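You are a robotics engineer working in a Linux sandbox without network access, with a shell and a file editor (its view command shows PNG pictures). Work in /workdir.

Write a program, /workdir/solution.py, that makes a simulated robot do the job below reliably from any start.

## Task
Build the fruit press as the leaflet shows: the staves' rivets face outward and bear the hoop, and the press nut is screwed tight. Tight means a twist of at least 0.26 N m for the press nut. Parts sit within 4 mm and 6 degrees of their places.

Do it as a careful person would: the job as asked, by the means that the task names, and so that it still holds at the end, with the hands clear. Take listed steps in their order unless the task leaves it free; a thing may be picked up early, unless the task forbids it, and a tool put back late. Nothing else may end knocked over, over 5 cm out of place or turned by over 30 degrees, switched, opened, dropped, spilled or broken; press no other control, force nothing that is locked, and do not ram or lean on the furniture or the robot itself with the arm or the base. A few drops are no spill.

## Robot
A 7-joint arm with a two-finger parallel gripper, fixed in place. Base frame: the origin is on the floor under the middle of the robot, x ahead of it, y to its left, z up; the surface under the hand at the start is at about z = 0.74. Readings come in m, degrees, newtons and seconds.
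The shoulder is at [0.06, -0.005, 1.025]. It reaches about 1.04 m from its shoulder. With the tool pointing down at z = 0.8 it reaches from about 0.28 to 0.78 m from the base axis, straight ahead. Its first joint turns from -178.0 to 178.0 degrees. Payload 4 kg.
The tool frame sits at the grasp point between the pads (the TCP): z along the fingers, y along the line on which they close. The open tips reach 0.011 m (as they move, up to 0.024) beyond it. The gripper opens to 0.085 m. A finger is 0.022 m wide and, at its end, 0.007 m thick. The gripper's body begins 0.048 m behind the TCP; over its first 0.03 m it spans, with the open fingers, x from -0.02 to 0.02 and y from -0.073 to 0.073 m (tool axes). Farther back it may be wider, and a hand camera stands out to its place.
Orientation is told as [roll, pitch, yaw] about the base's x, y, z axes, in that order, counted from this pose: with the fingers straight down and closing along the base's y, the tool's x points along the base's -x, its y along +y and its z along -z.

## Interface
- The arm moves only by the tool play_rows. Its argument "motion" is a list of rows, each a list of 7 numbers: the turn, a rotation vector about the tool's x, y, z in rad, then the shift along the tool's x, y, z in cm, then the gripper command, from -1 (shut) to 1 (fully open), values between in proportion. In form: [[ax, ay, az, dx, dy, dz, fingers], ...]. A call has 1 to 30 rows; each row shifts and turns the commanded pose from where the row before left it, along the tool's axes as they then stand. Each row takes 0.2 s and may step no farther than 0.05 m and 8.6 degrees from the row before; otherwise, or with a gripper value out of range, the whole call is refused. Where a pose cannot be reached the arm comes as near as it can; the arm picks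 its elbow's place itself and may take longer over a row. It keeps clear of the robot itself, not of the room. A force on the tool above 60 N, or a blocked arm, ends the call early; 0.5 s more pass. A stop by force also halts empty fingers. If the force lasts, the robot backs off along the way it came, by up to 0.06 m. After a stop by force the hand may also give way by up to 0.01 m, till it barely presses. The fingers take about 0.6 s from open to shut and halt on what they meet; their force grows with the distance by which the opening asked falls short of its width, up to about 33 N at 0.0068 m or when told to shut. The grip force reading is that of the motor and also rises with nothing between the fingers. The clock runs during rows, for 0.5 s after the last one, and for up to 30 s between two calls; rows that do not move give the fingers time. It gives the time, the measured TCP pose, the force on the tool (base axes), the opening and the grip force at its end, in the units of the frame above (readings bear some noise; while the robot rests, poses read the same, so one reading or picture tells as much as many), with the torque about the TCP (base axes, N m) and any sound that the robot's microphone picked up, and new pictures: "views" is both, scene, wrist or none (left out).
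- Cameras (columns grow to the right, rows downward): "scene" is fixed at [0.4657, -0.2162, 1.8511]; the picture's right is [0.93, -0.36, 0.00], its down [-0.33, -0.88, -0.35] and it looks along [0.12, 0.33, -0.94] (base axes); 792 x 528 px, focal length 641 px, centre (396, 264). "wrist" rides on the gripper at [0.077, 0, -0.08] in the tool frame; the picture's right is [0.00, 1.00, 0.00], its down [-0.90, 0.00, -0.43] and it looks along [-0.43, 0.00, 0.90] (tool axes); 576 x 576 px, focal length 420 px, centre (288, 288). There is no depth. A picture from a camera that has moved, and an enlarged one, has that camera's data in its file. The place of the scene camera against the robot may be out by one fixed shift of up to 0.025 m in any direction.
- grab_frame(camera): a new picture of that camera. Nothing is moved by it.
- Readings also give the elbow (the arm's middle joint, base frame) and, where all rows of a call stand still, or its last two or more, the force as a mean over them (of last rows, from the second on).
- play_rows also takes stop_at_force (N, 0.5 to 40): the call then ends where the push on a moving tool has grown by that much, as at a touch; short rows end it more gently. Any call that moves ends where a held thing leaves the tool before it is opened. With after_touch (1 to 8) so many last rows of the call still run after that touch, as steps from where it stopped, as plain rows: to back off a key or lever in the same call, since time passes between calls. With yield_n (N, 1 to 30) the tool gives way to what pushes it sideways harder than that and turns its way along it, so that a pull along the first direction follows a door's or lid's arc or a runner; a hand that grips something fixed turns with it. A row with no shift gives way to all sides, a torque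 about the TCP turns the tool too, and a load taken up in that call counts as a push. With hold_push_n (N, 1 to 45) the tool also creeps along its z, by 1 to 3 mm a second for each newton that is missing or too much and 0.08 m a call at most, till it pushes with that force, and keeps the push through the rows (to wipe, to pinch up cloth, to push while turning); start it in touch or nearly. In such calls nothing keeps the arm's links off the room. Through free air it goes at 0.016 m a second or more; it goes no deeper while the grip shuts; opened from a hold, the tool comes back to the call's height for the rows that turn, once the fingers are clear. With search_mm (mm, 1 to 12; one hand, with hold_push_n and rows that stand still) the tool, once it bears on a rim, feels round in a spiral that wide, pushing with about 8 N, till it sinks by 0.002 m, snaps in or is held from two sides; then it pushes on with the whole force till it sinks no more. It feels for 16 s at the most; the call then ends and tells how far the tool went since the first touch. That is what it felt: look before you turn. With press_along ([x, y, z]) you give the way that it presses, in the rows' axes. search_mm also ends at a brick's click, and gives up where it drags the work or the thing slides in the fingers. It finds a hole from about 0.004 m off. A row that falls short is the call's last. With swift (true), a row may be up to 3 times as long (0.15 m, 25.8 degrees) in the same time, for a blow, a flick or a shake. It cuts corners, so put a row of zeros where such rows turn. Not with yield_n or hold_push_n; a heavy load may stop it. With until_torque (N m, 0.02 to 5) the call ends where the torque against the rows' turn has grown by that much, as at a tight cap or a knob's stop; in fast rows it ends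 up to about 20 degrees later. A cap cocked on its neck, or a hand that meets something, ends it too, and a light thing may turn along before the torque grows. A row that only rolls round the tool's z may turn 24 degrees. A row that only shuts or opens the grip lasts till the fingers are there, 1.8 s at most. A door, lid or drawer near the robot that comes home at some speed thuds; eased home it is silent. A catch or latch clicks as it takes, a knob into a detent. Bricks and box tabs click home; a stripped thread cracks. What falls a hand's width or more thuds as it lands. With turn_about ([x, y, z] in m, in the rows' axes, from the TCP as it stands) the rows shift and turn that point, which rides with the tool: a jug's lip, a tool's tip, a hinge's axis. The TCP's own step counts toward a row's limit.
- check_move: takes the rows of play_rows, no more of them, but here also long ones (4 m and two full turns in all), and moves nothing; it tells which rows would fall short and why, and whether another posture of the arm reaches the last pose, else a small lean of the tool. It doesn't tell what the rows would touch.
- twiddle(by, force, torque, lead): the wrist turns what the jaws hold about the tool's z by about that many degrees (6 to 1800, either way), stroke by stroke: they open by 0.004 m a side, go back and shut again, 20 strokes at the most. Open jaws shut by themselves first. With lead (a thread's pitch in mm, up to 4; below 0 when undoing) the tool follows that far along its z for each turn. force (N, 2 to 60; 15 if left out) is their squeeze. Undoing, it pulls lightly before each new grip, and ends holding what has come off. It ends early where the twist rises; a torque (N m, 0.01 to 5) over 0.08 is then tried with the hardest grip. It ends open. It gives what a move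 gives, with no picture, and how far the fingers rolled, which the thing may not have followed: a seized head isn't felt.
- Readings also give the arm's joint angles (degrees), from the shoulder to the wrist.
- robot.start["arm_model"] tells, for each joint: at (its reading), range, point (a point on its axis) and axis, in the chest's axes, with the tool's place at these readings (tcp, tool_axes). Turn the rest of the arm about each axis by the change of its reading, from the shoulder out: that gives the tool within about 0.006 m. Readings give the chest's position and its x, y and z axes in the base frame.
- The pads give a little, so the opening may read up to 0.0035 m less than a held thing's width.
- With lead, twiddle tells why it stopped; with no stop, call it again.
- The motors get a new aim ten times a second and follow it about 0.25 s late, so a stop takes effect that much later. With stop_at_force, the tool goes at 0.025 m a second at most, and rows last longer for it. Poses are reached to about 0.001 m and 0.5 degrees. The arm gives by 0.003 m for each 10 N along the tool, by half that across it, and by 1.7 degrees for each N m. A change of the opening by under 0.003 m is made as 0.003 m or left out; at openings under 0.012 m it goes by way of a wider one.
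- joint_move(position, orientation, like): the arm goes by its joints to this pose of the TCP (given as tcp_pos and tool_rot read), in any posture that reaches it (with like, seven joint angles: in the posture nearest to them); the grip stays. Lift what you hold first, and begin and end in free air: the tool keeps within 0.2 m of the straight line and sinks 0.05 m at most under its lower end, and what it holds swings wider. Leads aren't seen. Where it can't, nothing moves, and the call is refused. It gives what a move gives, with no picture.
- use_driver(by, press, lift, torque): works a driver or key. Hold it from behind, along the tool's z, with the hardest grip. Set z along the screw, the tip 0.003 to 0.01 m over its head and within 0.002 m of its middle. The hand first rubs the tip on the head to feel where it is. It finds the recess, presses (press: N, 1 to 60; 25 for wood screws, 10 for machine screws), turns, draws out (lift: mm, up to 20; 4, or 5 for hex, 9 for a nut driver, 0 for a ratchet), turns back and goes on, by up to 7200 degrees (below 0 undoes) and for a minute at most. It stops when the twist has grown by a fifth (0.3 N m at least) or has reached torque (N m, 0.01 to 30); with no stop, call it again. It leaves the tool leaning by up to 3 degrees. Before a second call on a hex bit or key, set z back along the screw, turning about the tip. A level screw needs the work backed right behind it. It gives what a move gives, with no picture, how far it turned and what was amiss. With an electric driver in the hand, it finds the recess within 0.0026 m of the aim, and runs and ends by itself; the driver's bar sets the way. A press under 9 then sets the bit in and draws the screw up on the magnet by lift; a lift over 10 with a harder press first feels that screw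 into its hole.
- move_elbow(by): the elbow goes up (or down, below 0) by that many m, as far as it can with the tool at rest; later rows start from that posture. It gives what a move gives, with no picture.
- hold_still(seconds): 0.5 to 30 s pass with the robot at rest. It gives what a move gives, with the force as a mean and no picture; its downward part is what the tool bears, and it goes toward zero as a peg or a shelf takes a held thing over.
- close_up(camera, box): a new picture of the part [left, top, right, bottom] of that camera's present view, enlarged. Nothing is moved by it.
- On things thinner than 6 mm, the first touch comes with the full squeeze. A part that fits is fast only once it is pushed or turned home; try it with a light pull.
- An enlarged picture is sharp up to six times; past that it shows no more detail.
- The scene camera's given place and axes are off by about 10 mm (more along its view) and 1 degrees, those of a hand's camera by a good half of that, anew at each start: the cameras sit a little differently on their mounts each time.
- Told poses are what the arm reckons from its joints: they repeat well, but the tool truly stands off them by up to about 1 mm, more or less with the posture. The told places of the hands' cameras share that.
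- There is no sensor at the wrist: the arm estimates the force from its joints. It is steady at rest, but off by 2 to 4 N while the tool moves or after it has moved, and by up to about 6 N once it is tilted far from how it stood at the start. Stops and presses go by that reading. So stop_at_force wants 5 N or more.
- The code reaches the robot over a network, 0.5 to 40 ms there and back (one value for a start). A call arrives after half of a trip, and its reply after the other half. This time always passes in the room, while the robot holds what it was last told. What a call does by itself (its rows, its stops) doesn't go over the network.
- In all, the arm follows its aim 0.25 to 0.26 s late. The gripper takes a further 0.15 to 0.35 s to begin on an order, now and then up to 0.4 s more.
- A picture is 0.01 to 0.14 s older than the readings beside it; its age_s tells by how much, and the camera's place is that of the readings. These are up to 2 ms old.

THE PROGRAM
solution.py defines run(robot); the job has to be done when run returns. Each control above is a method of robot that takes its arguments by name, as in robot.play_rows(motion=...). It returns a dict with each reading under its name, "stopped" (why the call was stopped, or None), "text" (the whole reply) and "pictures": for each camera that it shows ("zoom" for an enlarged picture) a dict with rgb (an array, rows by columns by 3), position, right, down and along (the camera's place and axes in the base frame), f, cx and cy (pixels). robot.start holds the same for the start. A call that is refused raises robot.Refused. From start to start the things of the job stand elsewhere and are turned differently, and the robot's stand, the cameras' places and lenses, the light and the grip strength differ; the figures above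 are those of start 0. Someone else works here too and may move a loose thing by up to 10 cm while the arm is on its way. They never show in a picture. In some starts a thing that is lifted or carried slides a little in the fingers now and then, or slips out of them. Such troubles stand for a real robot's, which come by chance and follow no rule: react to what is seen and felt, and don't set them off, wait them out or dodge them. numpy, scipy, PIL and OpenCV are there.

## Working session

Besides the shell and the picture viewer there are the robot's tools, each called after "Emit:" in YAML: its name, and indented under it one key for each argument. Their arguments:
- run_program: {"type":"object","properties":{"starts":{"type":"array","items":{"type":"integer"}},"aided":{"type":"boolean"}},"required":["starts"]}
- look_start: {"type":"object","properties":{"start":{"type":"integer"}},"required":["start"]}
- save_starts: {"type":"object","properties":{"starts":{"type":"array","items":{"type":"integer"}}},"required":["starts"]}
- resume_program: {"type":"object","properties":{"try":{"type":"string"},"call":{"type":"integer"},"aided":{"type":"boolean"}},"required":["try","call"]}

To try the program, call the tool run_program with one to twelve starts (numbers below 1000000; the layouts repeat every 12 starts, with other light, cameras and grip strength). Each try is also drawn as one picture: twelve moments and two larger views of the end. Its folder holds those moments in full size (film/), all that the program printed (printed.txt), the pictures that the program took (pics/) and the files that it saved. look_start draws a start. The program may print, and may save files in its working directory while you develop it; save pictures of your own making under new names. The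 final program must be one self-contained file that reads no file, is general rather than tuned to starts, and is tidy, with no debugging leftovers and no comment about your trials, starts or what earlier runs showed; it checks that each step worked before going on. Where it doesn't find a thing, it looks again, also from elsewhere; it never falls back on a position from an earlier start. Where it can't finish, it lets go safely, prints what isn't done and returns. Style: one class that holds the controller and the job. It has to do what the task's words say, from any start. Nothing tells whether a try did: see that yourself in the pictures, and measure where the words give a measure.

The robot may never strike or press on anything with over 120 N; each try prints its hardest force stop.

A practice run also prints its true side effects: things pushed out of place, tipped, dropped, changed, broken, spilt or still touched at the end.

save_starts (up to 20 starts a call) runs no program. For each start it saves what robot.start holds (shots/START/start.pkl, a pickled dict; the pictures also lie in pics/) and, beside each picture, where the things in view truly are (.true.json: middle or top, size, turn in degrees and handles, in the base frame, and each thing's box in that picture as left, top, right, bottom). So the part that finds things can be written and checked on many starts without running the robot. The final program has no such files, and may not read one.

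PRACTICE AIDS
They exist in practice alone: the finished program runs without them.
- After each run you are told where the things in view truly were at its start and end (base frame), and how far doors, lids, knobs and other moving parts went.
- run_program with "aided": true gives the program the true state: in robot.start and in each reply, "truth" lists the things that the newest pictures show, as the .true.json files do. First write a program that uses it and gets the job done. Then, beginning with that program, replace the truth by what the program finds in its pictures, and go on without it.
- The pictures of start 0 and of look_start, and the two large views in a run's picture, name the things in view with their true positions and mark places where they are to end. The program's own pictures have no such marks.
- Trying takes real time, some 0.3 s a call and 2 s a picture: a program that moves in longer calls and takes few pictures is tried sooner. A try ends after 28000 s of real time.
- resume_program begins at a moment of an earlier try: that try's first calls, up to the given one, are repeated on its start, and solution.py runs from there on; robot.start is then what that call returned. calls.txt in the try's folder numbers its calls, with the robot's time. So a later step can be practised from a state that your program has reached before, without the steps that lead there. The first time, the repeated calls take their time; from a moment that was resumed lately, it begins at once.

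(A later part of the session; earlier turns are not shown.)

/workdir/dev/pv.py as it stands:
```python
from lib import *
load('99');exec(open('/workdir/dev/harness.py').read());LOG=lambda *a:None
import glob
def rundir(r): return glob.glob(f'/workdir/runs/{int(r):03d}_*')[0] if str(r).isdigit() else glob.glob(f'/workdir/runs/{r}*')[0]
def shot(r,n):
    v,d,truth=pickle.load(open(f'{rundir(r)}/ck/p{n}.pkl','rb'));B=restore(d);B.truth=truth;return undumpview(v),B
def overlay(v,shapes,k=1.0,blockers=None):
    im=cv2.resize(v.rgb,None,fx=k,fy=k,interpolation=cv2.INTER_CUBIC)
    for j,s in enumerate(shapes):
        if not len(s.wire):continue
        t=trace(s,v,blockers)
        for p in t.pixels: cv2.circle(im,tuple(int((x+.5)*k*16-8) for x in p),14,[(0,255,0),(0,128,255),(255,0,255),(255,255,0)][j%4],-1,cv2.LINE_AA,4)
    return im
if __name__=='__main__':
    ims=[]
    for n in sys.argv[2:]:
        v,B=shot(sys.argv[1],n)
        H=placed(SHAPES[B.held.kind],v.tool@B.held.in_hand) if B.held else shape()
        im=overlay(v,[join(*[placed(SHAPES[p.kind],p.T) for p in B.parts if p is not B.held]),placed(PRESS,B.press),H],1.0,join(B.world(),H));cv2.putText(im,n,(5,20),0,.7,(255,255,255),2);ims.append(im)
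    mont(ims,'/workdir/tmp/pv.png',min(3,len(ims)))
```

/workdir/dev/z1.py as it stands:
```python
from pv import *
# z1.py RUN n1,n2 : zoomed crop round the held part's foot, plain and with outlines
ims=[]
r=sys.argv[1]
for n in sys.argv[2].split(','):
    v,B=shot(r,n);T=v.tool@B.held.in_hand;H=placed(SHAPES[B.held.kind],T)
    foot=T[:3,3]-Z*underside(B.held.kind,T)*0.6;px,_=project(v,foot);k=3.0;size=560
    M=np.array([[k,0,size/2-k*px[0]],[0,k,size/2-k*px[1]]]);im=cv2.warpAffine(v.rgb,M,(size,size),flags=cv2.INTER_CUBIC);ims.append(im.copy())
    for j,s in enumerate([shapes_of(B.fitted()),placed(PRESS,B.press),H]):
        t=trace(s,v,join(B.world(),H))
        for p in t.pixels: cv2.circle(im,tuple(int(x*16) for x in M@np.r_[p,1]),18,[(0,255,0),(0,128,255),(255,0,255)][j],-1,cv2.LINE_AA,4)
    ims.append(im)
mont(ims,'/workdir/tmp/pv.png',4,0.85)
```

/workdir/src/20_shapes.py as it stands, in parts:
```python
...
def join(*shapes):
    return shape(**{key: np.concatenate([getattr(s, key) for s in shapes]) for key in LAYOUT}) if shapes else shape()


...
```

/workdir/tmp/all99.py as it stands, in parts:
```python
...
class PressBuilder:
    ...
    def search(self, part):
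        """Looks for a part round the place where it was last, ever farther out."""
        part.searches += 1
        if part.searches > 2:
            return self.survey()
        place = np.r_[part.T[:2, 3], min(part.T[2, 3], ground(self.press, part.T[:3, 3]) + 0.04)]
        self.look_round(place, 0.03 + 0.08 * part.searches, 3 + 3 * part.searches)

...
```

View /workdir/tmp/pv.png

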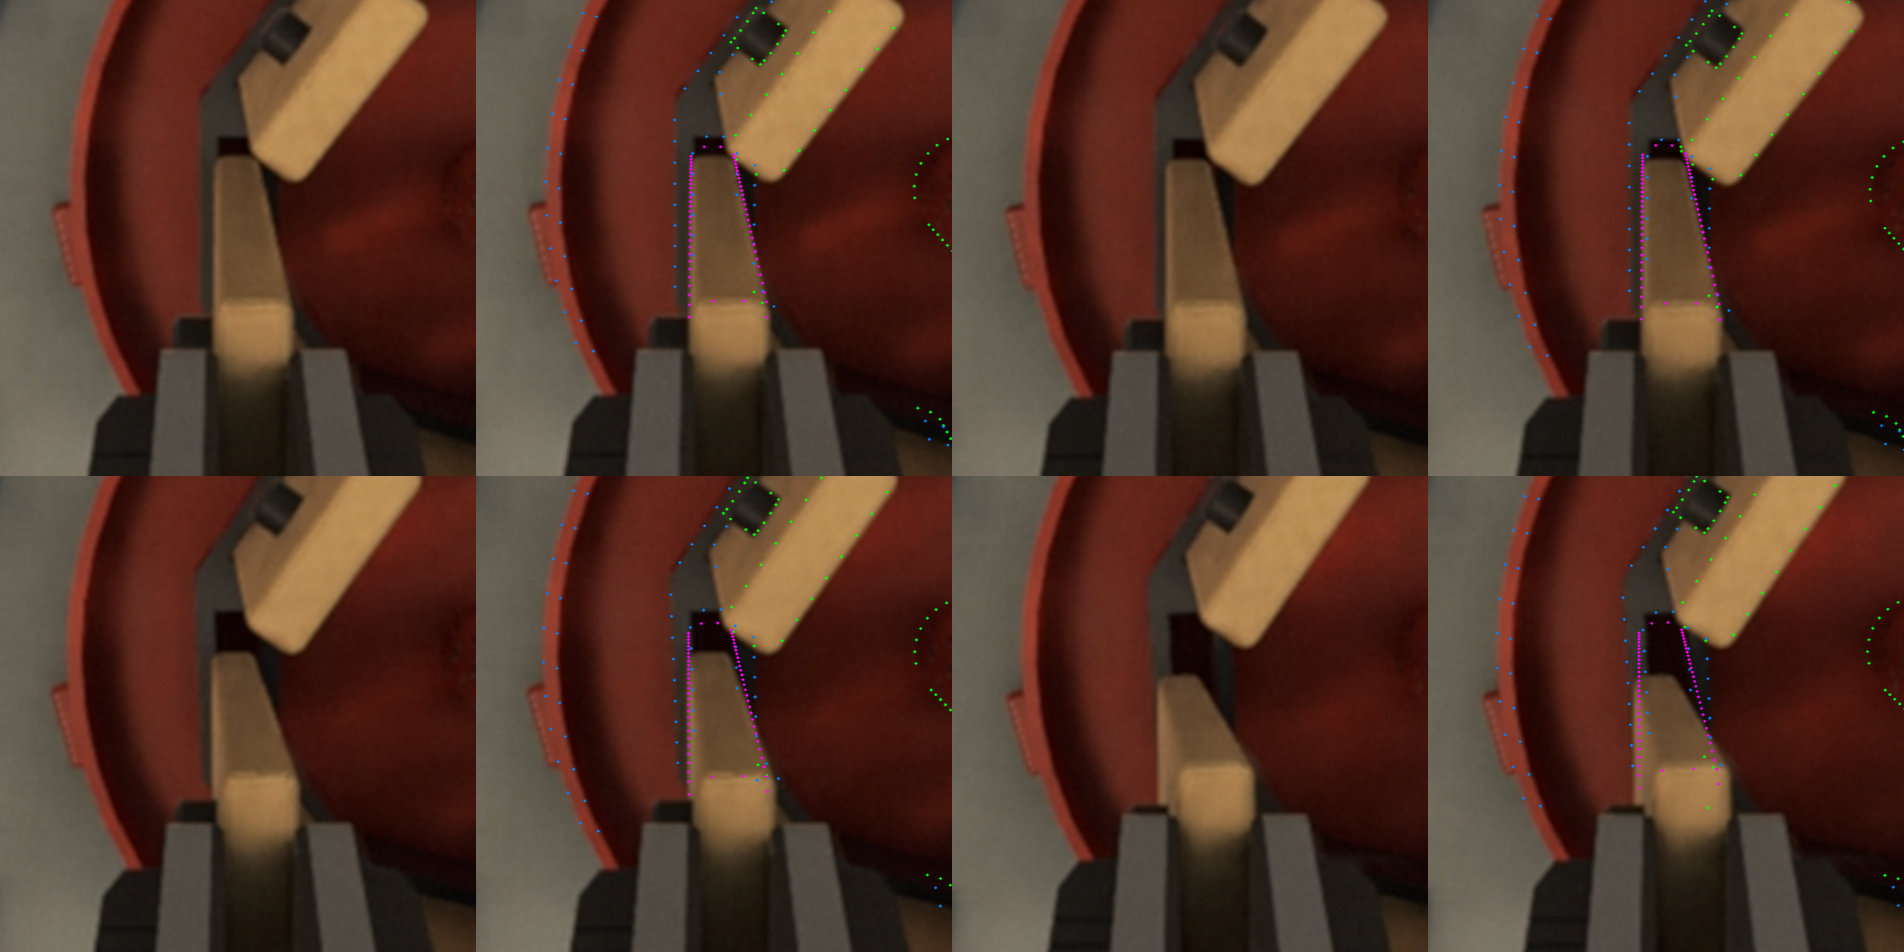

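```bash
cd /workdir && cat > dev/pr.py <<'EOF'
import sys,glob,re,collections
C=collections.defaultdict(collections.Counter)
for d in sorted(sum((glob.glob(f'/workdir/runs/{r}_start*') for r in sys.argv[1:]),[])):
    try: L=open(d+'/log.txt').read()
    except: continue
    for seg in L.split('CHECKPOINT')[1:]:
        m=re.search(r'MOVE (.*?)>(\w+) firm c\S+ (w\d+)',seg)
        n=re.findall(r'p(\d+) sight',seg)
        if m and n:
            C[m[1],m[2],m[3]][len(n)]+=1
            if len(n)>1: print(d.split('/')[-1],m[1],m[2],m[3],','.join(n))
for k in sorted(C): print(k,dict(sorted(C[k].items())))
EOF
python3 dev/pr.py 024 025 026; cat src/20_shapes.py src/30_vision.py
```

```text
024_start32 stave press w30 182,188,194,200,206,212,218,224,230,236,242,248
024_start32 stave rack w30 669,675
024_start32 stave press w9 824,830,836,842
024_start33 stave press w30 150,156,162,168
024_start33 stave rack w30 322,328
024_start33 stave press w9 846,852,858,864
024_start36 stave rack w30 424,430
025_start39 drain tube press w26 94,100,106,112
025_start39 stave press w30 142,148
025_start39 stave press w30 200,206
025_start39 stave press w30 303,309
025_start39 stave press w9 562,568
025_start39 stave press w30 845,851
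025_start39 stave press w9 935,941
025_start41 stave press w30 660,666,672,678
025_start43 stave press w30 199,205
025_start43 stave rack w30 396,402,408
026_start45 stave rack w30 195,201
026_start45 stave rack w30 336,342,348,354
026_start45 stave rack w30 391,397
026_start45 stave rack w30 489,495
026_start45 stave rack w30 934,940,946
026_start46 stave press w30 147,153
026_start46 stave press w9 517,523
026_start46 stave press w9 636,642,648,654,660,666,672,678,684,690,696,702
('block', 'press', 'w22') {1: 1}
('block', 'press', 'w54') {1: 33}
('drain tube', 'press', 'w26') {1: 16, 4: 1}
('hoop', 'press', 'w12') {1: 17}
('plate', 'press', 'w32') {1: 17}
('press nut', 'press', 'w10') {1: 1}
('press nut', 'press', 'w32') {1: 16}
('stave', 'press', 'w30') {1: 72, 2: 6, 4: 2, 12: 1}
('stave', 'press', 'w9') {1: 85, 2: 3, 4: 2, 12: 1}
('stave', 'rack', 'w30') {1: 163, 2: 6, 3: 2, 4: 1}
('stave', 'rack', 'w9') {1: 23}
('thrust disc', 'press', 'w58') {1: 17}
('washer', 'press', 'w36') {1: 17}

# ---------------------------------------------------------------- shapes (given in mm, kept in m)
# A shape has: wire, samples along its edges (point, tangent, the normals of both faces, rounding radius);
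# rods and balls, whose outlines depend on the viewpoint; boxes and drums, the solids that hide things;
# and cloud, points on its skin that the hand has to keep away from.

def shape(wire=(), rods=(), balls=(), boxes=(), drums=(), cloud=()):
    return Record(wire=np.reshape(wire, (-1, 13)), rods=np.reshape(rods, (-1, 7)), balls=np.reshape(balls, (-1, 4)),
                  boxes=np.reshape(boxes, (-1, 15)), drums=np.reshape(drums, (-1, 8)), cloud=np.reshape(cloud, (-1, 3)))


# For each table of a shape: the columns at which points start, and those at which directions start.
LAYOUT = {'wire': ([0], [3, 6, 9]), 'rods': ([0, 3], []), 'balls': ([0], []), 'boxes': ([0], [3, 6, 9]),
          'drums': ([0], [3]), 'cloud': ([0], [])}


def join(*shapes):
    return shape(**{key: np.concatenate([getattr(s, key) for s in shapes]) for key in LAYOUT}) if shapes else shape()


def only(s, *keys):
    return shape(**{key: getattr(s, key) for key in keys})


def placed(s, T):
    out = shape(**{key: getattr(s, key).copy() for key in LAYOUT})
    for key, (points, directions) in LAYOUT.items():
        table = getattr(out, key)
        for i in points + directions:
            table[:, i:i + 3] = table[:, i:i + 3] @ T[:3, :3].T + (T[:3, 3] if i in points else 0)
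    return out


def spread(low, high, step):
    return np.linspace(low, high, int(np.ceil((high - low) / step)) + 1)


def edge(a, b, n1, n2, rounding=0.0, step=5.0):
    a, b, n1, n2 = np.array(a, float), np.array(b, float), unit(n1), unit(n2)
    count = max(2, int(round(np.linalg.norm(b - a) / step)))
    points = a + np.outer((np.arange(count) + 0.8) / (count + 0.6), b - a) - rounding * (n1 + n2) / (1 + n1 @ n2)
    return shape(wire=np.c_[points * MM, np.tile(np.r_[unit(b - a), n1, n2, rounding * MM], (count, 1))])


def rim(radius, z, up=1, out=1, step=5.0, at=(0, 0)):
    """A circular edge between a level face (looking up or down) and a wall (looking out or in)."""
    count = max(12, int(round(2 * np.pi * radius / step / 4)) * 4)
    angles = (np.arange(count) + 0.5) * 2 * np.pi / count
    radial = np.c_[np.cos(angles), np.sin(angles), np.zeros(count)]
    return shape(wire=np.c_[(radial * radius + (*at, z)) * MM, np.cross(Z, radial), np.tile(Z * up, (count, 1)),
                            radial * out, np.zeros(count)])


def border(corners, z, out=1, rounding=0.0, step=5.0):
    """The edges of a level polygon (counter-clockwise) whose walls look out or in."""
    points = [np.r_[c, z] for c in corners]
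    sides = zip(points, points[1:] + points[:1])
    return join(*[edge(a, b, Z, out * np.cross(b - a, Z), rounding, step) for a, b in sides])


def rectangle(x, y, width, depth):
    return [(x + i * width / 2, y + j * depth / 2) for i, j in ((-1, -1), (1, -1), (1, 1), (-1, 1))]


def cuboid(xs, ys, zs, rounding=0.0, step=5.0):
    low, high = np.array([xs, ys, zs], float).T
    middle, half, axes, edges = (low + high) / 2, (high - low) / 2, np.eye(3), []
    for k, i, j in itertools.product(range(3), (-1, 1), (-1, 1)):
        n1, n2 = i * axes[(k + 1) % 3], j * axes[(k + 2) % 3]
        centre = middle + (n1 + n2) * half
        edges.append(edge(centre - axes[k] * half, centre + axes[k] * half, n1, n2, rounding, step))
    grid = np.stack(np.meshgrid(*[spread(a, b, 5.0) for a, b in zip(low, high)]), -1).reshape(-1, 3)
    skin = grid[(np.abs(grid - middle) > half - 1e-6).any(1)]
    return join(*edges, shape(boxes=np.r_[middle * MM, axes.ravel(), (half - rounding / 2) * MM], cloud=skin * MM))


def block_of(xs, ys, zs):
    low, high = np.array([xs, ys, zs], float).T * MM
    return shape(boxes=np.r_[(low + high) / 2, np.eye(3).ravel(), (high - low) / 2])


def cylinder(radius, z0, z1, step=5.0, at=(0, 0)):
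    circles = [(radius, z) for z in spread(z0, z1, 5.0)]
    circles += [(r, z) for r in spread(0, radius, 6.0)[:-1] for z in (z0, z1)]
    skin = [(at[0] + r * np.cos(a), at[1] + r * np.sin(a), z)
            for r, z in circles for a in spread(0, 2 * np.pi, min(0.8, 5.0 / max(r, 1)))[1:]]
    body = shape(rods=np.array([*at, z0, *at, z1, radius]) * MM, cloud=np.array(skin) * MM,
                 drums=[at[0] * MM, at[1] * MM, (z0 + z1) / 2 * MM, *Z, (z1 - z0) / 2 * MM, radius * MM])
    return join(body, rim(radius, z1, 1, 1, step, at), rim(radius, z0, -1, 1, step, at))


def bore(radius, z0, z1, step=3.0, at=(0, 0)):
    return join(rim(radius, z1, 1, -1, step, at), rim(radius, z0, -1, -1, step, at))


def ring_of(s, count):
    return join(*[placed(s, turn(Z, 2 * np.pi * k / count)) for k in range(count)])


def wall(inner, outer, z0, z1, count):
    """The solids and skin of a thin round wall."""
    half = np.tan(np.pi / count) * inner
    return ring_of(only(cuboid((-half, half), (inner + 0.3, outer - 0.6), (z0, z1)), 'boxes', 'cloud'), count)


# ---------------------------------------------------------------- pictures

def make_view(picture, eye, hand=None, grey=0.0):
    """A picture with its camera's pose; hand holds the solids that ride along in front of the camera."""
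    light = np.log(picture['rgb'].astype(np.float32) + 20.0)
    return Record(rgb=picture['rgb'], light=cv2.GaussianBlur(light, (0, 0), 0.7), f=picture['f'], eye=eye,
                  centre=np.array([picture['cx'], picture['cy']]) - 0.5, size=np.array(picture['rgb'].shape[1::-1]),
                  hand=hand or shape(), grey=grey, maps={})


def camera_pose(picture):
    return frame(picture['position'], picture['along'], picture['right'])


def project(view, points):
    local = (np.asarray(points) - view.eye[:3, 3]) @ view.eye[:3, :3]
    depth = np.maximum(local[..., 2], 1e-3)
    return local[..., :2] / depth[..., None] * view.f + view.centre, depth


def rays(view, pixels):
    flat = (np.asarray(pixels, float) - view.centre) / view.f
    return unit(np.concatenate([flat, np.ones(flat.shape[:-1] + (1,))], -1)) @ view.eye[:3, :3].T


def on_level(view, pixels, z):
    d = rays(view, pixels)
    return view.eye[:3, 3] + d * ((z - view.eye[2, 3]) / np.minimum(d[..., 2], -1e-3))[..., None]


def within(view, pixels, margin=2):
    return ((pixels >= margin) & (pixels <= view.size - 1 - margin)).all(-1)


def zoom_box(view, point, radius):
    """The square of a picture that holds a ball of this radius round the point."""
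    pixel, depth = project(view, point)
    half = int(np.clip(radius * view.f / depth, 50, view.size.min() // 2))
    u, v = np.clip(np.round(pixel), half, view.size - half)
    return [int(u - half), int(v - half), int(u + half), int(v + half)]


def sample(image, pixels):
    flat = np.asarray(pixels, np.float32).reshape(-1, 2)
    grid = np.pad(flat, ((0, -len(flat) % 256 or 256), (0, 0))).reshape(-1, 256, 2)
    values = cv2.remap(image, grid, None, cv2.INTER_LINEAR, borderMode=cv2.BORDER_REPLICATE)
    return values.reshape((-1,) + image.shape[2:])[:len(flat)].reshape(np.shape(pixels)[:-1] + image.shape[2:])


def hidden(points, eye, solids, skin=0.5 * MM):
    """Which points have one of the solids, less its outer skin, between them and the eye."""
    out = np.zeros(len(points), bool)
    if not len(points):
        return out
    d = points - eye
    axis = unit(d.mean(0))
    cone, depth = np.arccos(np.clip(unit(d) @ axis, -1, 1)).max(), np.linalg.norm(d, axis=1).max()

    def in_line(centres, radii):
        far = np.linalg.norm(centres - eye, axis=1)
        off = np.arccos(np.clip((centres - eye) @ axis / far, -1, 1))
        return (far - radii < depth) & ((far < radii) | (off < cone + np.arcsin(np.minimum(radii / far, 1))))

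    boxes = solids.boxes[in_line(solids.boxes[:, :3], np.linalg.norm(solids.boxes[:, 12:], axis=1))]
    if len(boxes):
        axes, half = boxes[:, 3:12].reshape(-1, 3, 3), boxes[:, 12:, None] - skin
        start = axes @ (eye - boxes[:, :3])[:, :, None]
        along = axes @ d.T + 1e-12
        a, b = (-half - start) / along, (half - start) / along
        out |= (np.maximum(np.minimum(a, b).max(1), 0) < np.minimum(np.maximum(a, b).min(1), 1)).any(0)
    for drum in solids.drums[in_line(solids.drums[:, :3], np.linalg.norm(solids.drums[:, 6:], axis=1))]:
        start, z, half, radius = eye - drum[:3], drum[3:6], drum[6] - skin, drum[7] - skin
        sz, dz = start @ z, d @ z + 1e-12
        a, b, c = dot(d, d) - dz * dz + 1e-12, d @ start - sz * dz, start @ start - sz * sz - radius * radius
        root = np.sqrt(np.maximum(b * b - a * c, 0))
        t0, t1 = (-half - sz) / dz, (half - sz) / dz
        enter, leave = np.maximum((-b - root) / a, np.minimum(t0, t1)), np.minimum((-b + root) / a, np.maximum(t0, t1))
        out |= np.maximum(enter, 0) < np.minimum(leave, 1)
    return out


def outline(s, eye):
    """The edge points of a shape that face the eye, their tangents, and the way to an edge's brighter side if known."""
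    p, t, n1, n2, rounding = s.wire[:, :3], s.wire[:, 3:6], s.wire[:, 6:9], s.wire[:, 9:12], s.wire[:, 12:]
    look = unit(eye - p)
    f1, f2 = dot(look, n1), dot(look, n2)
    crease = np.minimum(f1, f2) > 0.08
    side = unit(np.cross(t, look))
    side *= np.sign(dot(side, n1 + n2))[:, None]
    bulge = np.where(crease[:, None], unit(n1 + n2), side)
    higher = (n1[:, 2] - n2[:, 2]) * crease
    brighter = (n1 - n2) * (np.sign(higher) * (np.abs(higher) > 0.5))[:, None]
    keep = np.maximum(f1, f2) > 0.12
    points, tangents = [(p + rounding * bulge)[keep]], [t[keep]]
    for rod in s.rods:
        length = np.linalg.norm(rod[3:6] - rod[:3])
        axis, count = (rod[3:6] - rod[:3]) / length, max(2, int(length / (5 * MM)))
        off = eye - rod[:3] - axis * ((eye - rod[:3]) @ axis)
        if np.linalg.norm(off) > max(1.2 * rod[6], 0.2 * np.linalg.norm(eye - rod[:3])):
            near = rod[6] / np.linalg.norm(off)
            for sign in (-1, 1):
                out = unit(off) * near + sign * np.cross(axis, unit(off)) * np.sqrt(1 - near * near)
                points.append(rod[:3] + rod[6] * out + np.outer((np.arange(count) + 0.5) / count * length, axis))
                tangents.append(np.tile(axis, (count, 1)))
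    for ball in s.balls:
        axes = frame(ball[:3], eye - ball[:3], (0.3, 0.5, 0.01))[:3, :3]
        radial = np.array([axes @ bearing(a) for a in np.arange(12) * np.pi / 6])
        points.append(ball[:3] + ball[3] * radial)
        tangents.append(np.cross(axes[:, 2], radial))
    points, tangents = np.concatenate(points), np.concatenate(tangents)
    return points, tangents, np.pad(brighter[keep], ((0, len(points) - keep.sum()), (0, 0)))


def trace(s, view, blockers=None):
    """Where the visible edges of a placed shape lie in a view."""
    eye = view.eye[:3, 3]
    points, tangents, brighter = outline(s, eye)
    pixels, depth = project(view, points)
    keep = within(view, pixels, 4) & (depth > 0.03)
    keep[keep] = ~hidden(points[keep], eye, s)
    keep[keep] = ~hidden(points[keep], eye, view.hand, -2 * MM)
    if blockers is not None:
        keep[keep] = ~hidden(points[keep], eye, blockers)
    points, pixels, depth = points[keep], pixels[keep], depth[keep]
    along = unit(project(view, points + tangents[keep] * 1e-4)[0] - pixels)
    across = np.c_[-along[:, 1], along[:, 0]]
    sign = np.sign(np.round(dot(project(view, points + brighter[keep] * 1e-3)[0] - pixels, across), 6))
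    return Record(points=points, pixels=pixels, along=along, across=across, sign=sign, scale=view.f / depth)


def edge_profiles(view, t, offsets):
    """Edge strength (0 to 1) across each traced point, at offsets given in pixels."""
    span = np.clip(0.8 * MM * t.scale, 1.0, 3.0)[:, None]
    steps = np.r_[offsets[0] - 1, offsets, offsets[-1] + 1]
    centre = t.pixels[:, None] + t.across[:, None] * steps[None, :, None]
    strips = sample(view.light, np.stack([centre + (t.along * span * k)[:, None] for k in (-2, -1, 0, 1, 2)]))
    slopes = strips[:, :, 2:] - strips[:, :, :-2]
    slope = slopes.mean(0)
    grey = slope.mean(-1)
    size = np.sqrt(grey ** 2 + 4 * slope.var(-1)) - 0.5 * slopes.mean(-1).std(0)
    size = np.maximum(size, 0) * np.where(grey * t.sign[:, None] < 0, 0.4, 1.0)
    return size / (size + 0.06)


def nearest_edges(view, t, reach):
    """For each traced point: how far across it (m) the likeliest edge lies, and how clear that edge is."""
    width = max(2.5, reach * np.median(t.scale))
    offsets = np.arange(-int(width) - 2, int(width) + 3, dtype=float)
    strength = edge_profiles(view, t, offsets)
    middle = strength[:, 1:-1]
    peaks = middle * (middle >= strength[:, :-2]) * (middle > strength[:, 2:])
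    best = np.argmax(peaks * np.exp(-0.5 * (offsets[1:-1] / width) ** 2), 1)
    rows = np.arange(len(best))
    left, top, right = (strength[rows, best + k] / (1 - strength[rows, best + k]) for k in range(3))
    fine = np.clip(0.5 * (right - left) / np.maximum(2 * top - left - right, 1e-6), -0.5, 0.5)
    return (offsets[best + 1] + fine) / t.scale, peaks[rows, best]


def ways_across(view, t):
    """The directions in space in which a shift moves each traced point across its edge."""
    return np.c_[t.across, -dot(t.across, (t.pixels - view.centre) / view.f)] @ view.eye[:3, :3].T


def edge_pulls(s, view, reach, blockers=None):
    """Traced points, the world directions in which their edges were found, the distances and the edges' clearness."""
    t = trace(s, view, blockers)
    if len(t.points) < 3:
        return np.zeros((0, 3)), np.zeros((0, 3)), np.zeros(0), np.zeros(0)
    return t.points, ways_across(view, t), *nearest_edges(view, t, reach)


def robust_solve(J, misses, weights, stiffness, target, scale):
    """Least squares with a pull of each unknown toward its target; misses beyond the scale count less and less."""
    x = np.zeros(J.shape[1])
    for width in (2 * scale, scale, scale, scale):
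        w = weights / (1 + ((misses - J @ x) / width) ** 2) ** 2 / scale ** 2
        x = np.linalg.solve((J.T * w) @ J + np.diag(stiffness), J.T @ (w * misses) + stiffness * target)
    return x


def fit(s, T, views, reaches=(3, 2, 1.2, 0.8), blockers=None, give=(0.3, 0.3, 0.3, 0.02, 0.02, 0.02), slack=0.3 * MM):
    """Moves a shape from the pose T till its edges lie on those of the views.

    reaches: how far (mm) each round looks for edges; give: how freely it turns about and shifts along x, y, z;
    slack: how far each camera's place may be out. Returns the pose and the share of the edges that were found."""
    start, found = T, 0.0
    s = only(s, 'wire', 'rods', 'balls', 'boxes', 'drums')
    for reach in reaches:
        here = placed(s, T)
        pulls = [p for p in (edge_pulls(here, view, reach * MM, blockers) for view in views) if len(p[0])]
        if not pulls:
            return T, 0.0
        points, ways, misses, clear = (np.concatenate(column) for column in zip(*pulls))
        owner = np.repeat(np.arange(len(pulls)), [len(p[0]) for p in pulls])
        shifts = np.zeros((len(points), len(pulls), 3))
        shifts[np.arange(len(points)), owner] = ways
        J = np.c_[np.cross(points - T[:3, 3], ways), ways, shifts.reshape(len(points), -1)]
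        back = np.r_[rotvec(start[:3, :3] @ T[:3, :3].T), start[:3, 3] - T[:3, 3], np.zeros(3 * len(pulls))]
        stiffness = np.r_[give, [slack] * 3 * len(pulls)] ** -2.0
        x = robust_solve(J, misses, clear ** 2, stiffness, back, 0.5 * reach * MM)
        T = nudged(T, x[:6])
        found = np.mean(np.minimum(clear / 0.5, 1) * np.exp(-0.5 * ((misses - J @ x) / (0.6 * MM)) ** 2))
    return T, found
```

```bash
cd /workdir/dev && grep -n "def body_of" -B1 -A12 ../src/*.py; grep -n "def edge_credit" -A22 ../src/*.py; grep -n "def rate" -A25 ../src/32*.py; python3 z1.py 026_start45 195,336,391,934 && cp ../tmp/pv.png ../tmp/pv_a.png && python3 z1.py 026_start46 147,153,517,523
```

```text
../src/36_parts.py-242-
../src/36_parts.py:243:def body_of(kind):
../src/36_parts.py-244-    """A part as far as it can be fitted without knowing which end of it is which."""
../src/36_parts.py-245-    return SLAT if kind == 'stave' else SHAPES[kind]
../src/36_parts.py-246-
../src/36_parts.py-247-
../src/36_parts.py-248-def edge_credit(kind, T, views, blockers, trust=0.0):
../src/36_parts.py-249-    """How well the edges in the views bear out a part at this pose, from 0 to 1.
../src/36_parts.py-250-
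../src/36_parts.py-251-    trust is the credit if none is in sight. Either end of a stave counts for much."""
../src/36_parts.py-252-    here = placed(only(body_of(kind), 'wire', 'rods', 'balls', 'boxes', 'drums'), T)
../src/36_parts.py-253-    pulls = [edge_pulls(here, view, 0.8 * MM, blockers) for view in views]
../src/36_parts.py-254-    points, _, misses, clear = (np.concatenate(column) for column in zip(*pulls))
../src/36_parts.py-255-    values = np.minimum(clear / 0.45, 1) * np.exp(-0.5 * (misses / (0.7 * MM)) ** 2)
../src/36_parts.py:248:def edge_credit(kind, T, views, blockers, trust=0.0):
../src/36_parts.py-249-    """How well the edges in the views bear out a part at this pose, from 0 to 1.
../src/36_parts.py-250-
../src/36_parts.py-251-    trust is the credit if none is in sight. Either end of a stave counts for much."""
../src/36_parts.py-252-    here = placed(only(body_of(kind), 'wire', 'rods', 'balls', 'boxes', 'drums'), T)
../src/36_parts.py-253-    pulls = [edge_pulls(here, view, 0.8 * MM, blockers) for view in views]
../src/36_parts.py-254-    points, _, misses, clear = (np.concatenate(column) for column in zip(*pulls))
../src/36_parts.py-255-    values = np.minimum(clear / 0.45, 1) * np.exp(-0.5 * (misses / (0.7 * MM)) ** 2)
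../src/36_parts.py-256-    total = (values.sum() + 12 * trust) / (len(values) + 12)
../src/36_parts.py-257-    if kind == 'stave':
../src/36_parts.py-258-        along = (points - T[:3, 3]) @ T[:3, 2]
../src/36_parts.py-259-        ends = [(values[end].sum() + 5 * total) / (end.sum() + 6) for end in (along > 0.0535, along < -0.0535)]
../src/36_parts.py-260-        total = 0.5 * total + 0.3 * min(ends) + 0.2 * max(ends)
../src/36_parts.py-261-    return total
../src/36_parts.py-262-
../src/36_parts.py-263-
../src/36_parts.py-264-def credit(kind, T, views, blockers):
../src/36_parts.py-265-    """The same, if the colour is right too."""
../src/36_parts.py-266-    alike = likeness(FINISHES[kind], views, apply(T, CORES[kind])[None], blockers)[0]
../src/36_parts.py-267-    return edge_credit(kind, T, views, blockers) * min(1.0, alike / 0.8)
../src/36_parts.py-268-
../src/36_parts.py-269-
../src/36_parts.py-270-def neighbours_of(T, views, blockers):
48:def rate(s, T, views, twists, tolerance, blockers=None, samples=70):
49-    """Edge support of a shape at T nudged by each of the twists."""
50-    here = placed(only(s, 'wire', 'rods', 'balls', 'boxes', 'drums'), T)
51-    turns = Rotation.from_rotvec(twists[:, :3]).as_matrix().transpose(0, 2, 1)
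52-    total, count = np.zeros(len(twists)), np.full(len(twists), 10.0)
53-    for view in views:
54-        eye = view.eye[:3, 3]
55-        points, tangents, _ = outline(here, eye)
56-        keep = ~hidden(points, eye, here)
57-        if blockers is not None:
58-            keep[keep] = ~hidden(points[keep], eye, blockers)
59-        keep = np.flatnonzero(keep)[::max(1, keep.sum() // samples)]
60-        if len(keep):
61-            moved = (points[keep] - T[:3, 3]) @ turns + T[:3, 3] + twists[:, None, 3:]
62-            value, seen = support(view, moved, tangents[keep] @ turns, tolerance)
63-            total, count = total + value.sum(1), count + seen.sum(1)
64-    return total / count
65-
66-
67-def twist_grid(rx=(0,), ry=(0,), rz=(0,), x=(0,), y=(0,), z=(0,)):
68-    return np.stack(np.meshgrid(rx, ry, rz, x, y, z), -1).reshape(-1, 6).astype(float)
69-
70-
71-def best_of(s, T, views, twists, tolerance, blockers=None):
72-    batches = (twists[i:i + 4000] for i in range(0, len(twists), 4000))
73-    scores = np.concatenate([rate(s, T, views, batch, tolerance, blockers) for batch in batches])
```

View /workdir/tmp/pv_a.png

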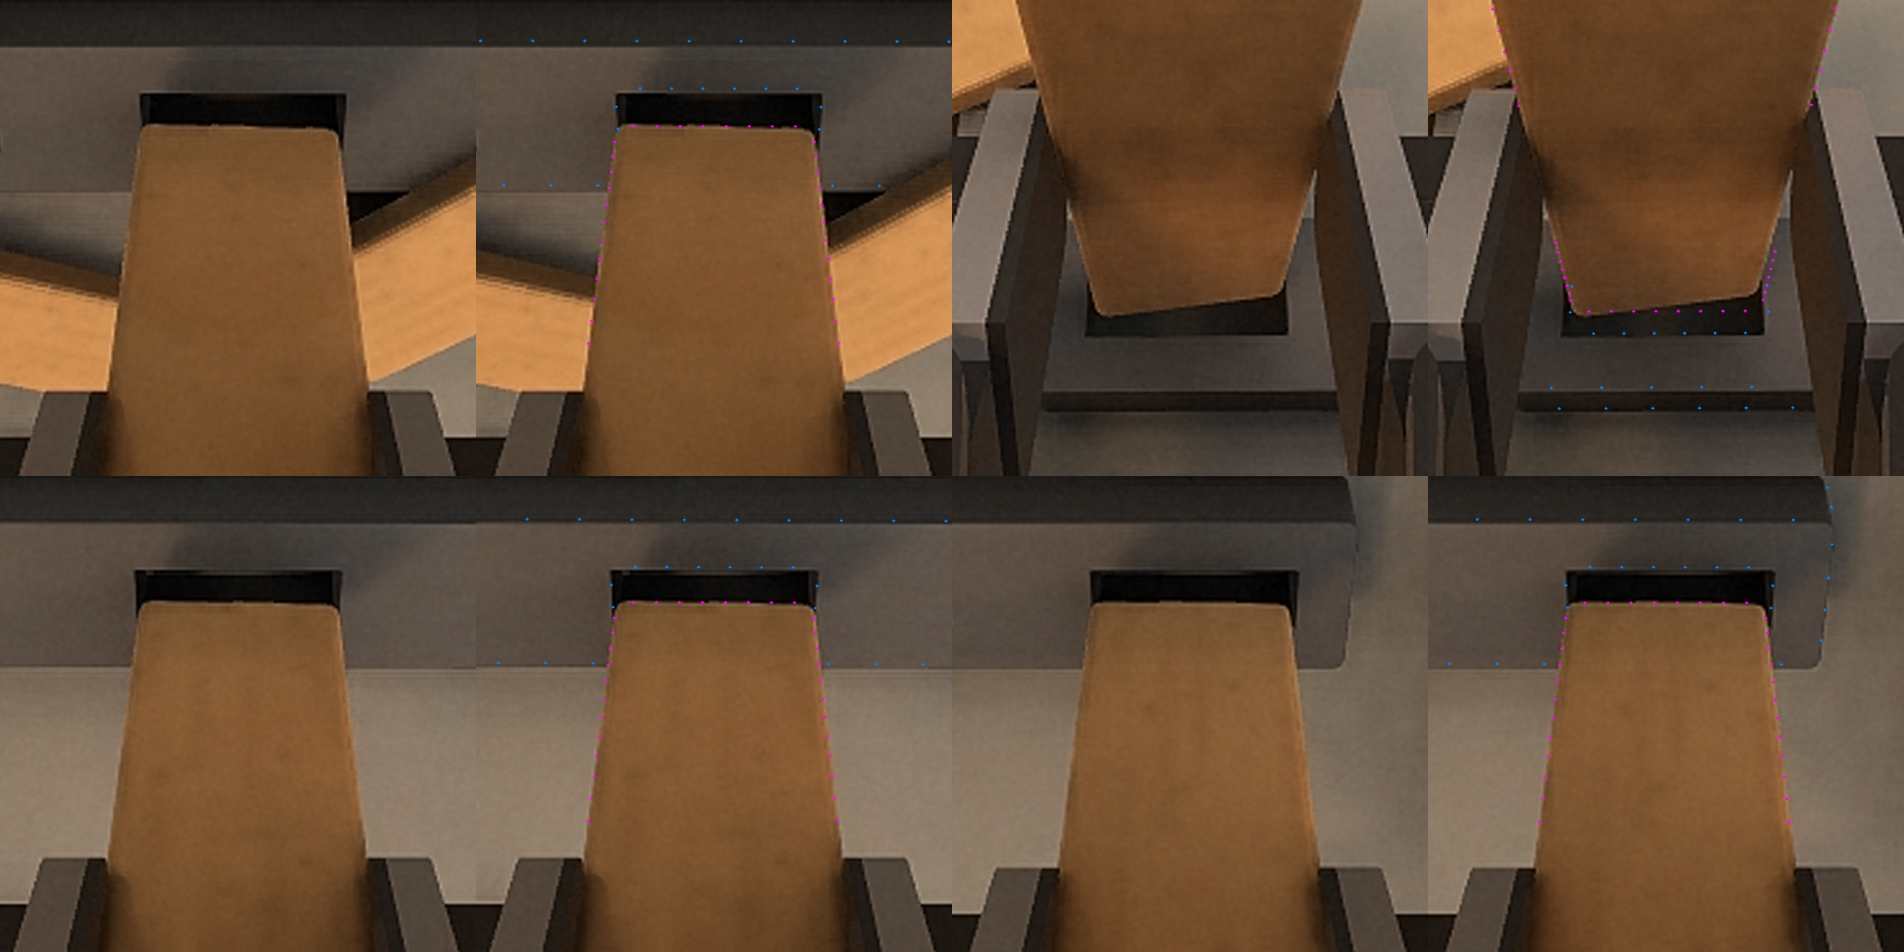

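View /workdir/tmp/pv.png

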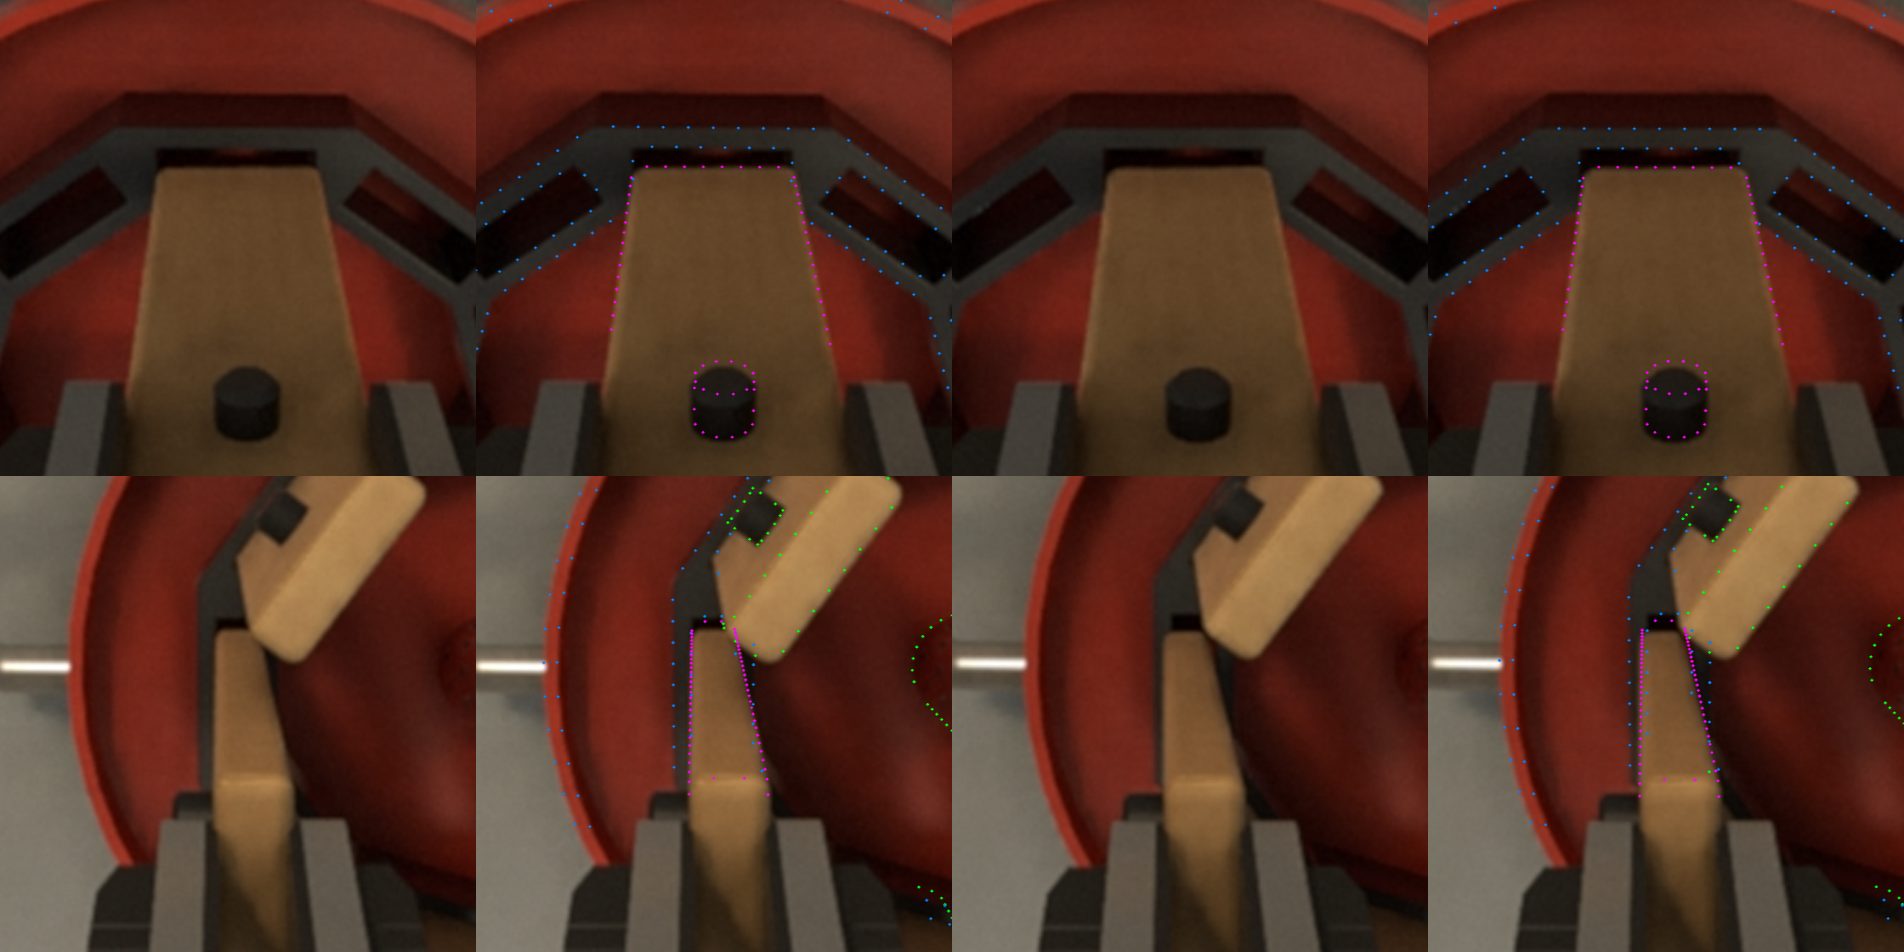

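```bash
cd /workdir/dev && grep -n "def likeness" -B14 -A24 ../src/*.py | cut -d- -f3- | head -80; grep -n "def support" -B22 -A12 ../src/32*.py | cut -c1-150
```

```text
            strokes = [np.ones((1, size)), np.ones((size, 1)), np.eye(size - 2), np.eye(size - 2)[::-1]]
            pit = np.min([cv2.morphologyEx(grey, cv2.MORPH_BLACKHAT, k.astype(np.uint8)) for k in strokes], 0)
            dots = (pit > 0.1) & (pit >= cv2.dilate(pit, np.ones((3, 3), np.uint8))) & (warm < 0.36)
            mask = cv2.boxFilter(dots.astype(np.float32), -1, (3 * size, 3 * size), normalize=False) > 2.5
        else:
            mask = {'pale wood': (warm > 0.12) & (warm < 0.45) & (yellow > 0.17) & (green > -1.15),
                    'brown wood': (warm > 0.24) & (warm < 0.56) & (yellow > 0.14) & (green < -0.1),
                    'wood': (warm > 0.1) & (yellow > 0.1), 'red': warm > 0.44,
                    'iron': (np.abs(warm) < 0.17) & (np.abs(yellow) < 0.17) & (green < -0.3),
                    'brass': (warm > 0.06) & (warm < 0.36) & (yellow > 0.22)}[finish]
        view.maps[finish] = mask.astype(np.uint8)
    return view.maps[finish]


../src/36_parts.py:45:def likeness(finish, views, points, blockers=None, trust=0.0):
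    """For each row of points, the share of their sightings that show this finish."""
    total, count = np.full(len(points), float(trust)), np.full(len(points), 1e-3 + trust)
    for view in views:
        rows = np.flatnonzero(within(view, project(view, points.mean(1))[0], -60))
        pixels = project(view, points[rows])[0]
        seen = in_sight(view, pixels)
        if blockers is not None:
            seen[seen] = ~hidden(points[rows][seen], view.eye[:3, 3], blockers)
        total[rows] += (sample(finish_mask(view, finish), pixels) * seen).sum(1)
        count[rows] += seen.sum(1)
    return total / count


def segments(view, press):
    """The straight edges of a view that lie over the table: the rays to their ends and the normals of their planes."""
    if 'segments' not in view.maps:
        detector = cv2.createLineSegmentDetector(cv2.LSD_REFINE_STD, 0.8, 0.6, 1.0)
        found = detector.detect(np.ascontiguousarray(view.rgb[..., 0]))[0]
        ends = np.zeros((0, 2, 2)) if found is None else found.reshape(-1, 2, 2).astype(float)
        middles, along = ends.mean(1), ends[:, 1] - ends[:, 0]
        spots = on_level(view, middles, press[2, 3] + BOARD)
        length = np.linalg.norm(along, axis=1) * project(view, spots)[1] / view.f
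        local = apply(inv(press), spots)
        keep = (length > 0.013) & (sample(hand_mask(view), middles) > 0)

ONE_WAY_UP = ('stave', 'plate', 'press nut')
# How parts come to rest on their sides.
LYING = {'stave': [turn(X, np.pi / 2), turn(X, rad(-85.7))], 'drain tube': [turn(X, np.pi / 2)],
         'block': [turn(X, np.pi / 2), turn(Y, np.pi / 2)], 'press nut': [turn(X, np.pi / 2), turn(X, -np.pi / 2)]}


def seats_of(kind, press):
    """The places of this kind of part in the press."""
    middle = press @ shift(z=SEATS[kind][0] * MM)
    if kind == 'stave':
        return [middle @ turn(Z, k * np.pi / 5) @ shift(y=SOCKET_RADIUS) for k in range(10)]
    return [middle @ shift(y=side * 32 * MM) for side in (-1, 1)] if kind == 'block' else [middle]


../src/45_grasps.py:221:def likenesses(kind, count=24):
    """The turns under which a part fits its place as well as before."""
    spins = {'stave': 1, 'hoop': 2, 'plate': 2, 'block': 2}.get(kind, count)
    flips = [np.eye(4)] if kind in ONE_WAY_UP else [np.eye(4), UPSIDE_DOWN]
    return [turn(Z, 2 * np.pi * k / spins) @ flip for flip in flips for k in range(spins)]


def underside(kind, T):
    """How far a part reaches below its middle."""
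    return -(SHAPES[kind].cloud @ T[2, :3]).min()


def passable(kind, T, things, poses, room):
    """Whether a part can go from T through the poses and gain this room from the things that it is not seated in."""
    for s in things:
        gap = gap_between(kind, T, s)
        rubs = (gap_between(kind, P, s) < min(gap - 1.2 * MM + 0.15 * (P - T)[2, 3], room) for P in poses)
        if gap > -5 * MM and any(rubs):
            return False
    return True


def way_out(kind, T, things):
    """The shift after which a part can rise straight up from among the things; None if it is pinned."""
    slants = [bearing(a * np.pi / 4) * np.sin(b) + Z * np.cos(b) for b in rad([30, 60, 82]) for a in range(8)]
13-    """Thinned edges as (cos, sin) of twice their normal's angle, weighted by clearness and spread by blur pixels."""
14-    if 'edges' not in view.maps:
15-        smooth = cv2.GaussianBlur(view.light, (0, 0), 0.6)
16-        grey = smooth.mean(2, keepdims=True)
17-        channels = np.concatenate([grey, 1.15 * (smooth - grey)], 2)
18-        gx, gy = (cv2.Sobel(channels, cv2.CV_32F, *order, scale=0.25) for order in ((1, 0), (0, 1)))
19-        field = cv2.GaussianBlur(np.stack([dot(gx, gx) - dot(gy, gy), 2 * dot(gx, gy)], -1), (0, 0), 0.7)
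20-        size = np.sqrt(np.hypot(field[..., 0], field[..., 1]))
21-        angle = np.arctan2(field[..., 1], field[..., 0]) / 2
22-        grid = np.stack(np.meshgrid(*[np.arange(n, dtype=np.float32) for n in view.size]), -1)
23-        step = np.stack([np.cos(angle), np.sin(angle)], -1)
24-        ridge = (size >= sample(size, grid + step)) & (size > sample(size, grid - step))
25-        clear = np.maximum(size - 1.5 * np.median(size), 0)
26-        weight = ridge * hand_mask(view) * clear / (clear + 0.03) / np.abs(step).max(-1) / (size ** 2 + 1e-9)
27-        view.maps['edges'] = (field * weight[..., None]).astype(np.float16)
28-    blur = max(1, round(blur))
29-    if blur not in view.maps:
30-        field = cv2.GaussianBlur(view.maps['edges'].astype(np.float32), (0, 0), blur) * np.float32(2.5 * blur)
31-        view.maps[blur] = field / np.maximum(np.hypot(field[..., :1], field[..., 1:]), 1)
32-    return view.maps[blur]
33-
34-
35:def support(view, points, tangents, tolerance):
36-    """How well an edge of the picture runs through each point along its tangent (0 to 1), and whether it is in view."""
37-    pixels, depth = project(view, points)
38-    along = project(view, points + tangents * 1e-3)[0] - pixels
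39-    seen = within(view, pixels) & (sample(hand_mask(view), pixels) > 0)
40-    if not seen.any():
41-        return np.zeros(seen.shape), seen
42-    field = sample(edge_field(view, tolerance * view.f / np.median(depth[seen][::7])), pixels)
43-    x, y = along[..., 0], along[..., 1]
44-    agree = np.maximum(field[..., 0] * (y * y - x * x) - field[..., 1] * 2 * x * y, 0) / (x * x + y * y + 1e-12)
45-    return seen * agree ** 3 / (dot(field, field) + 1e-6), seen
46-
47-
```

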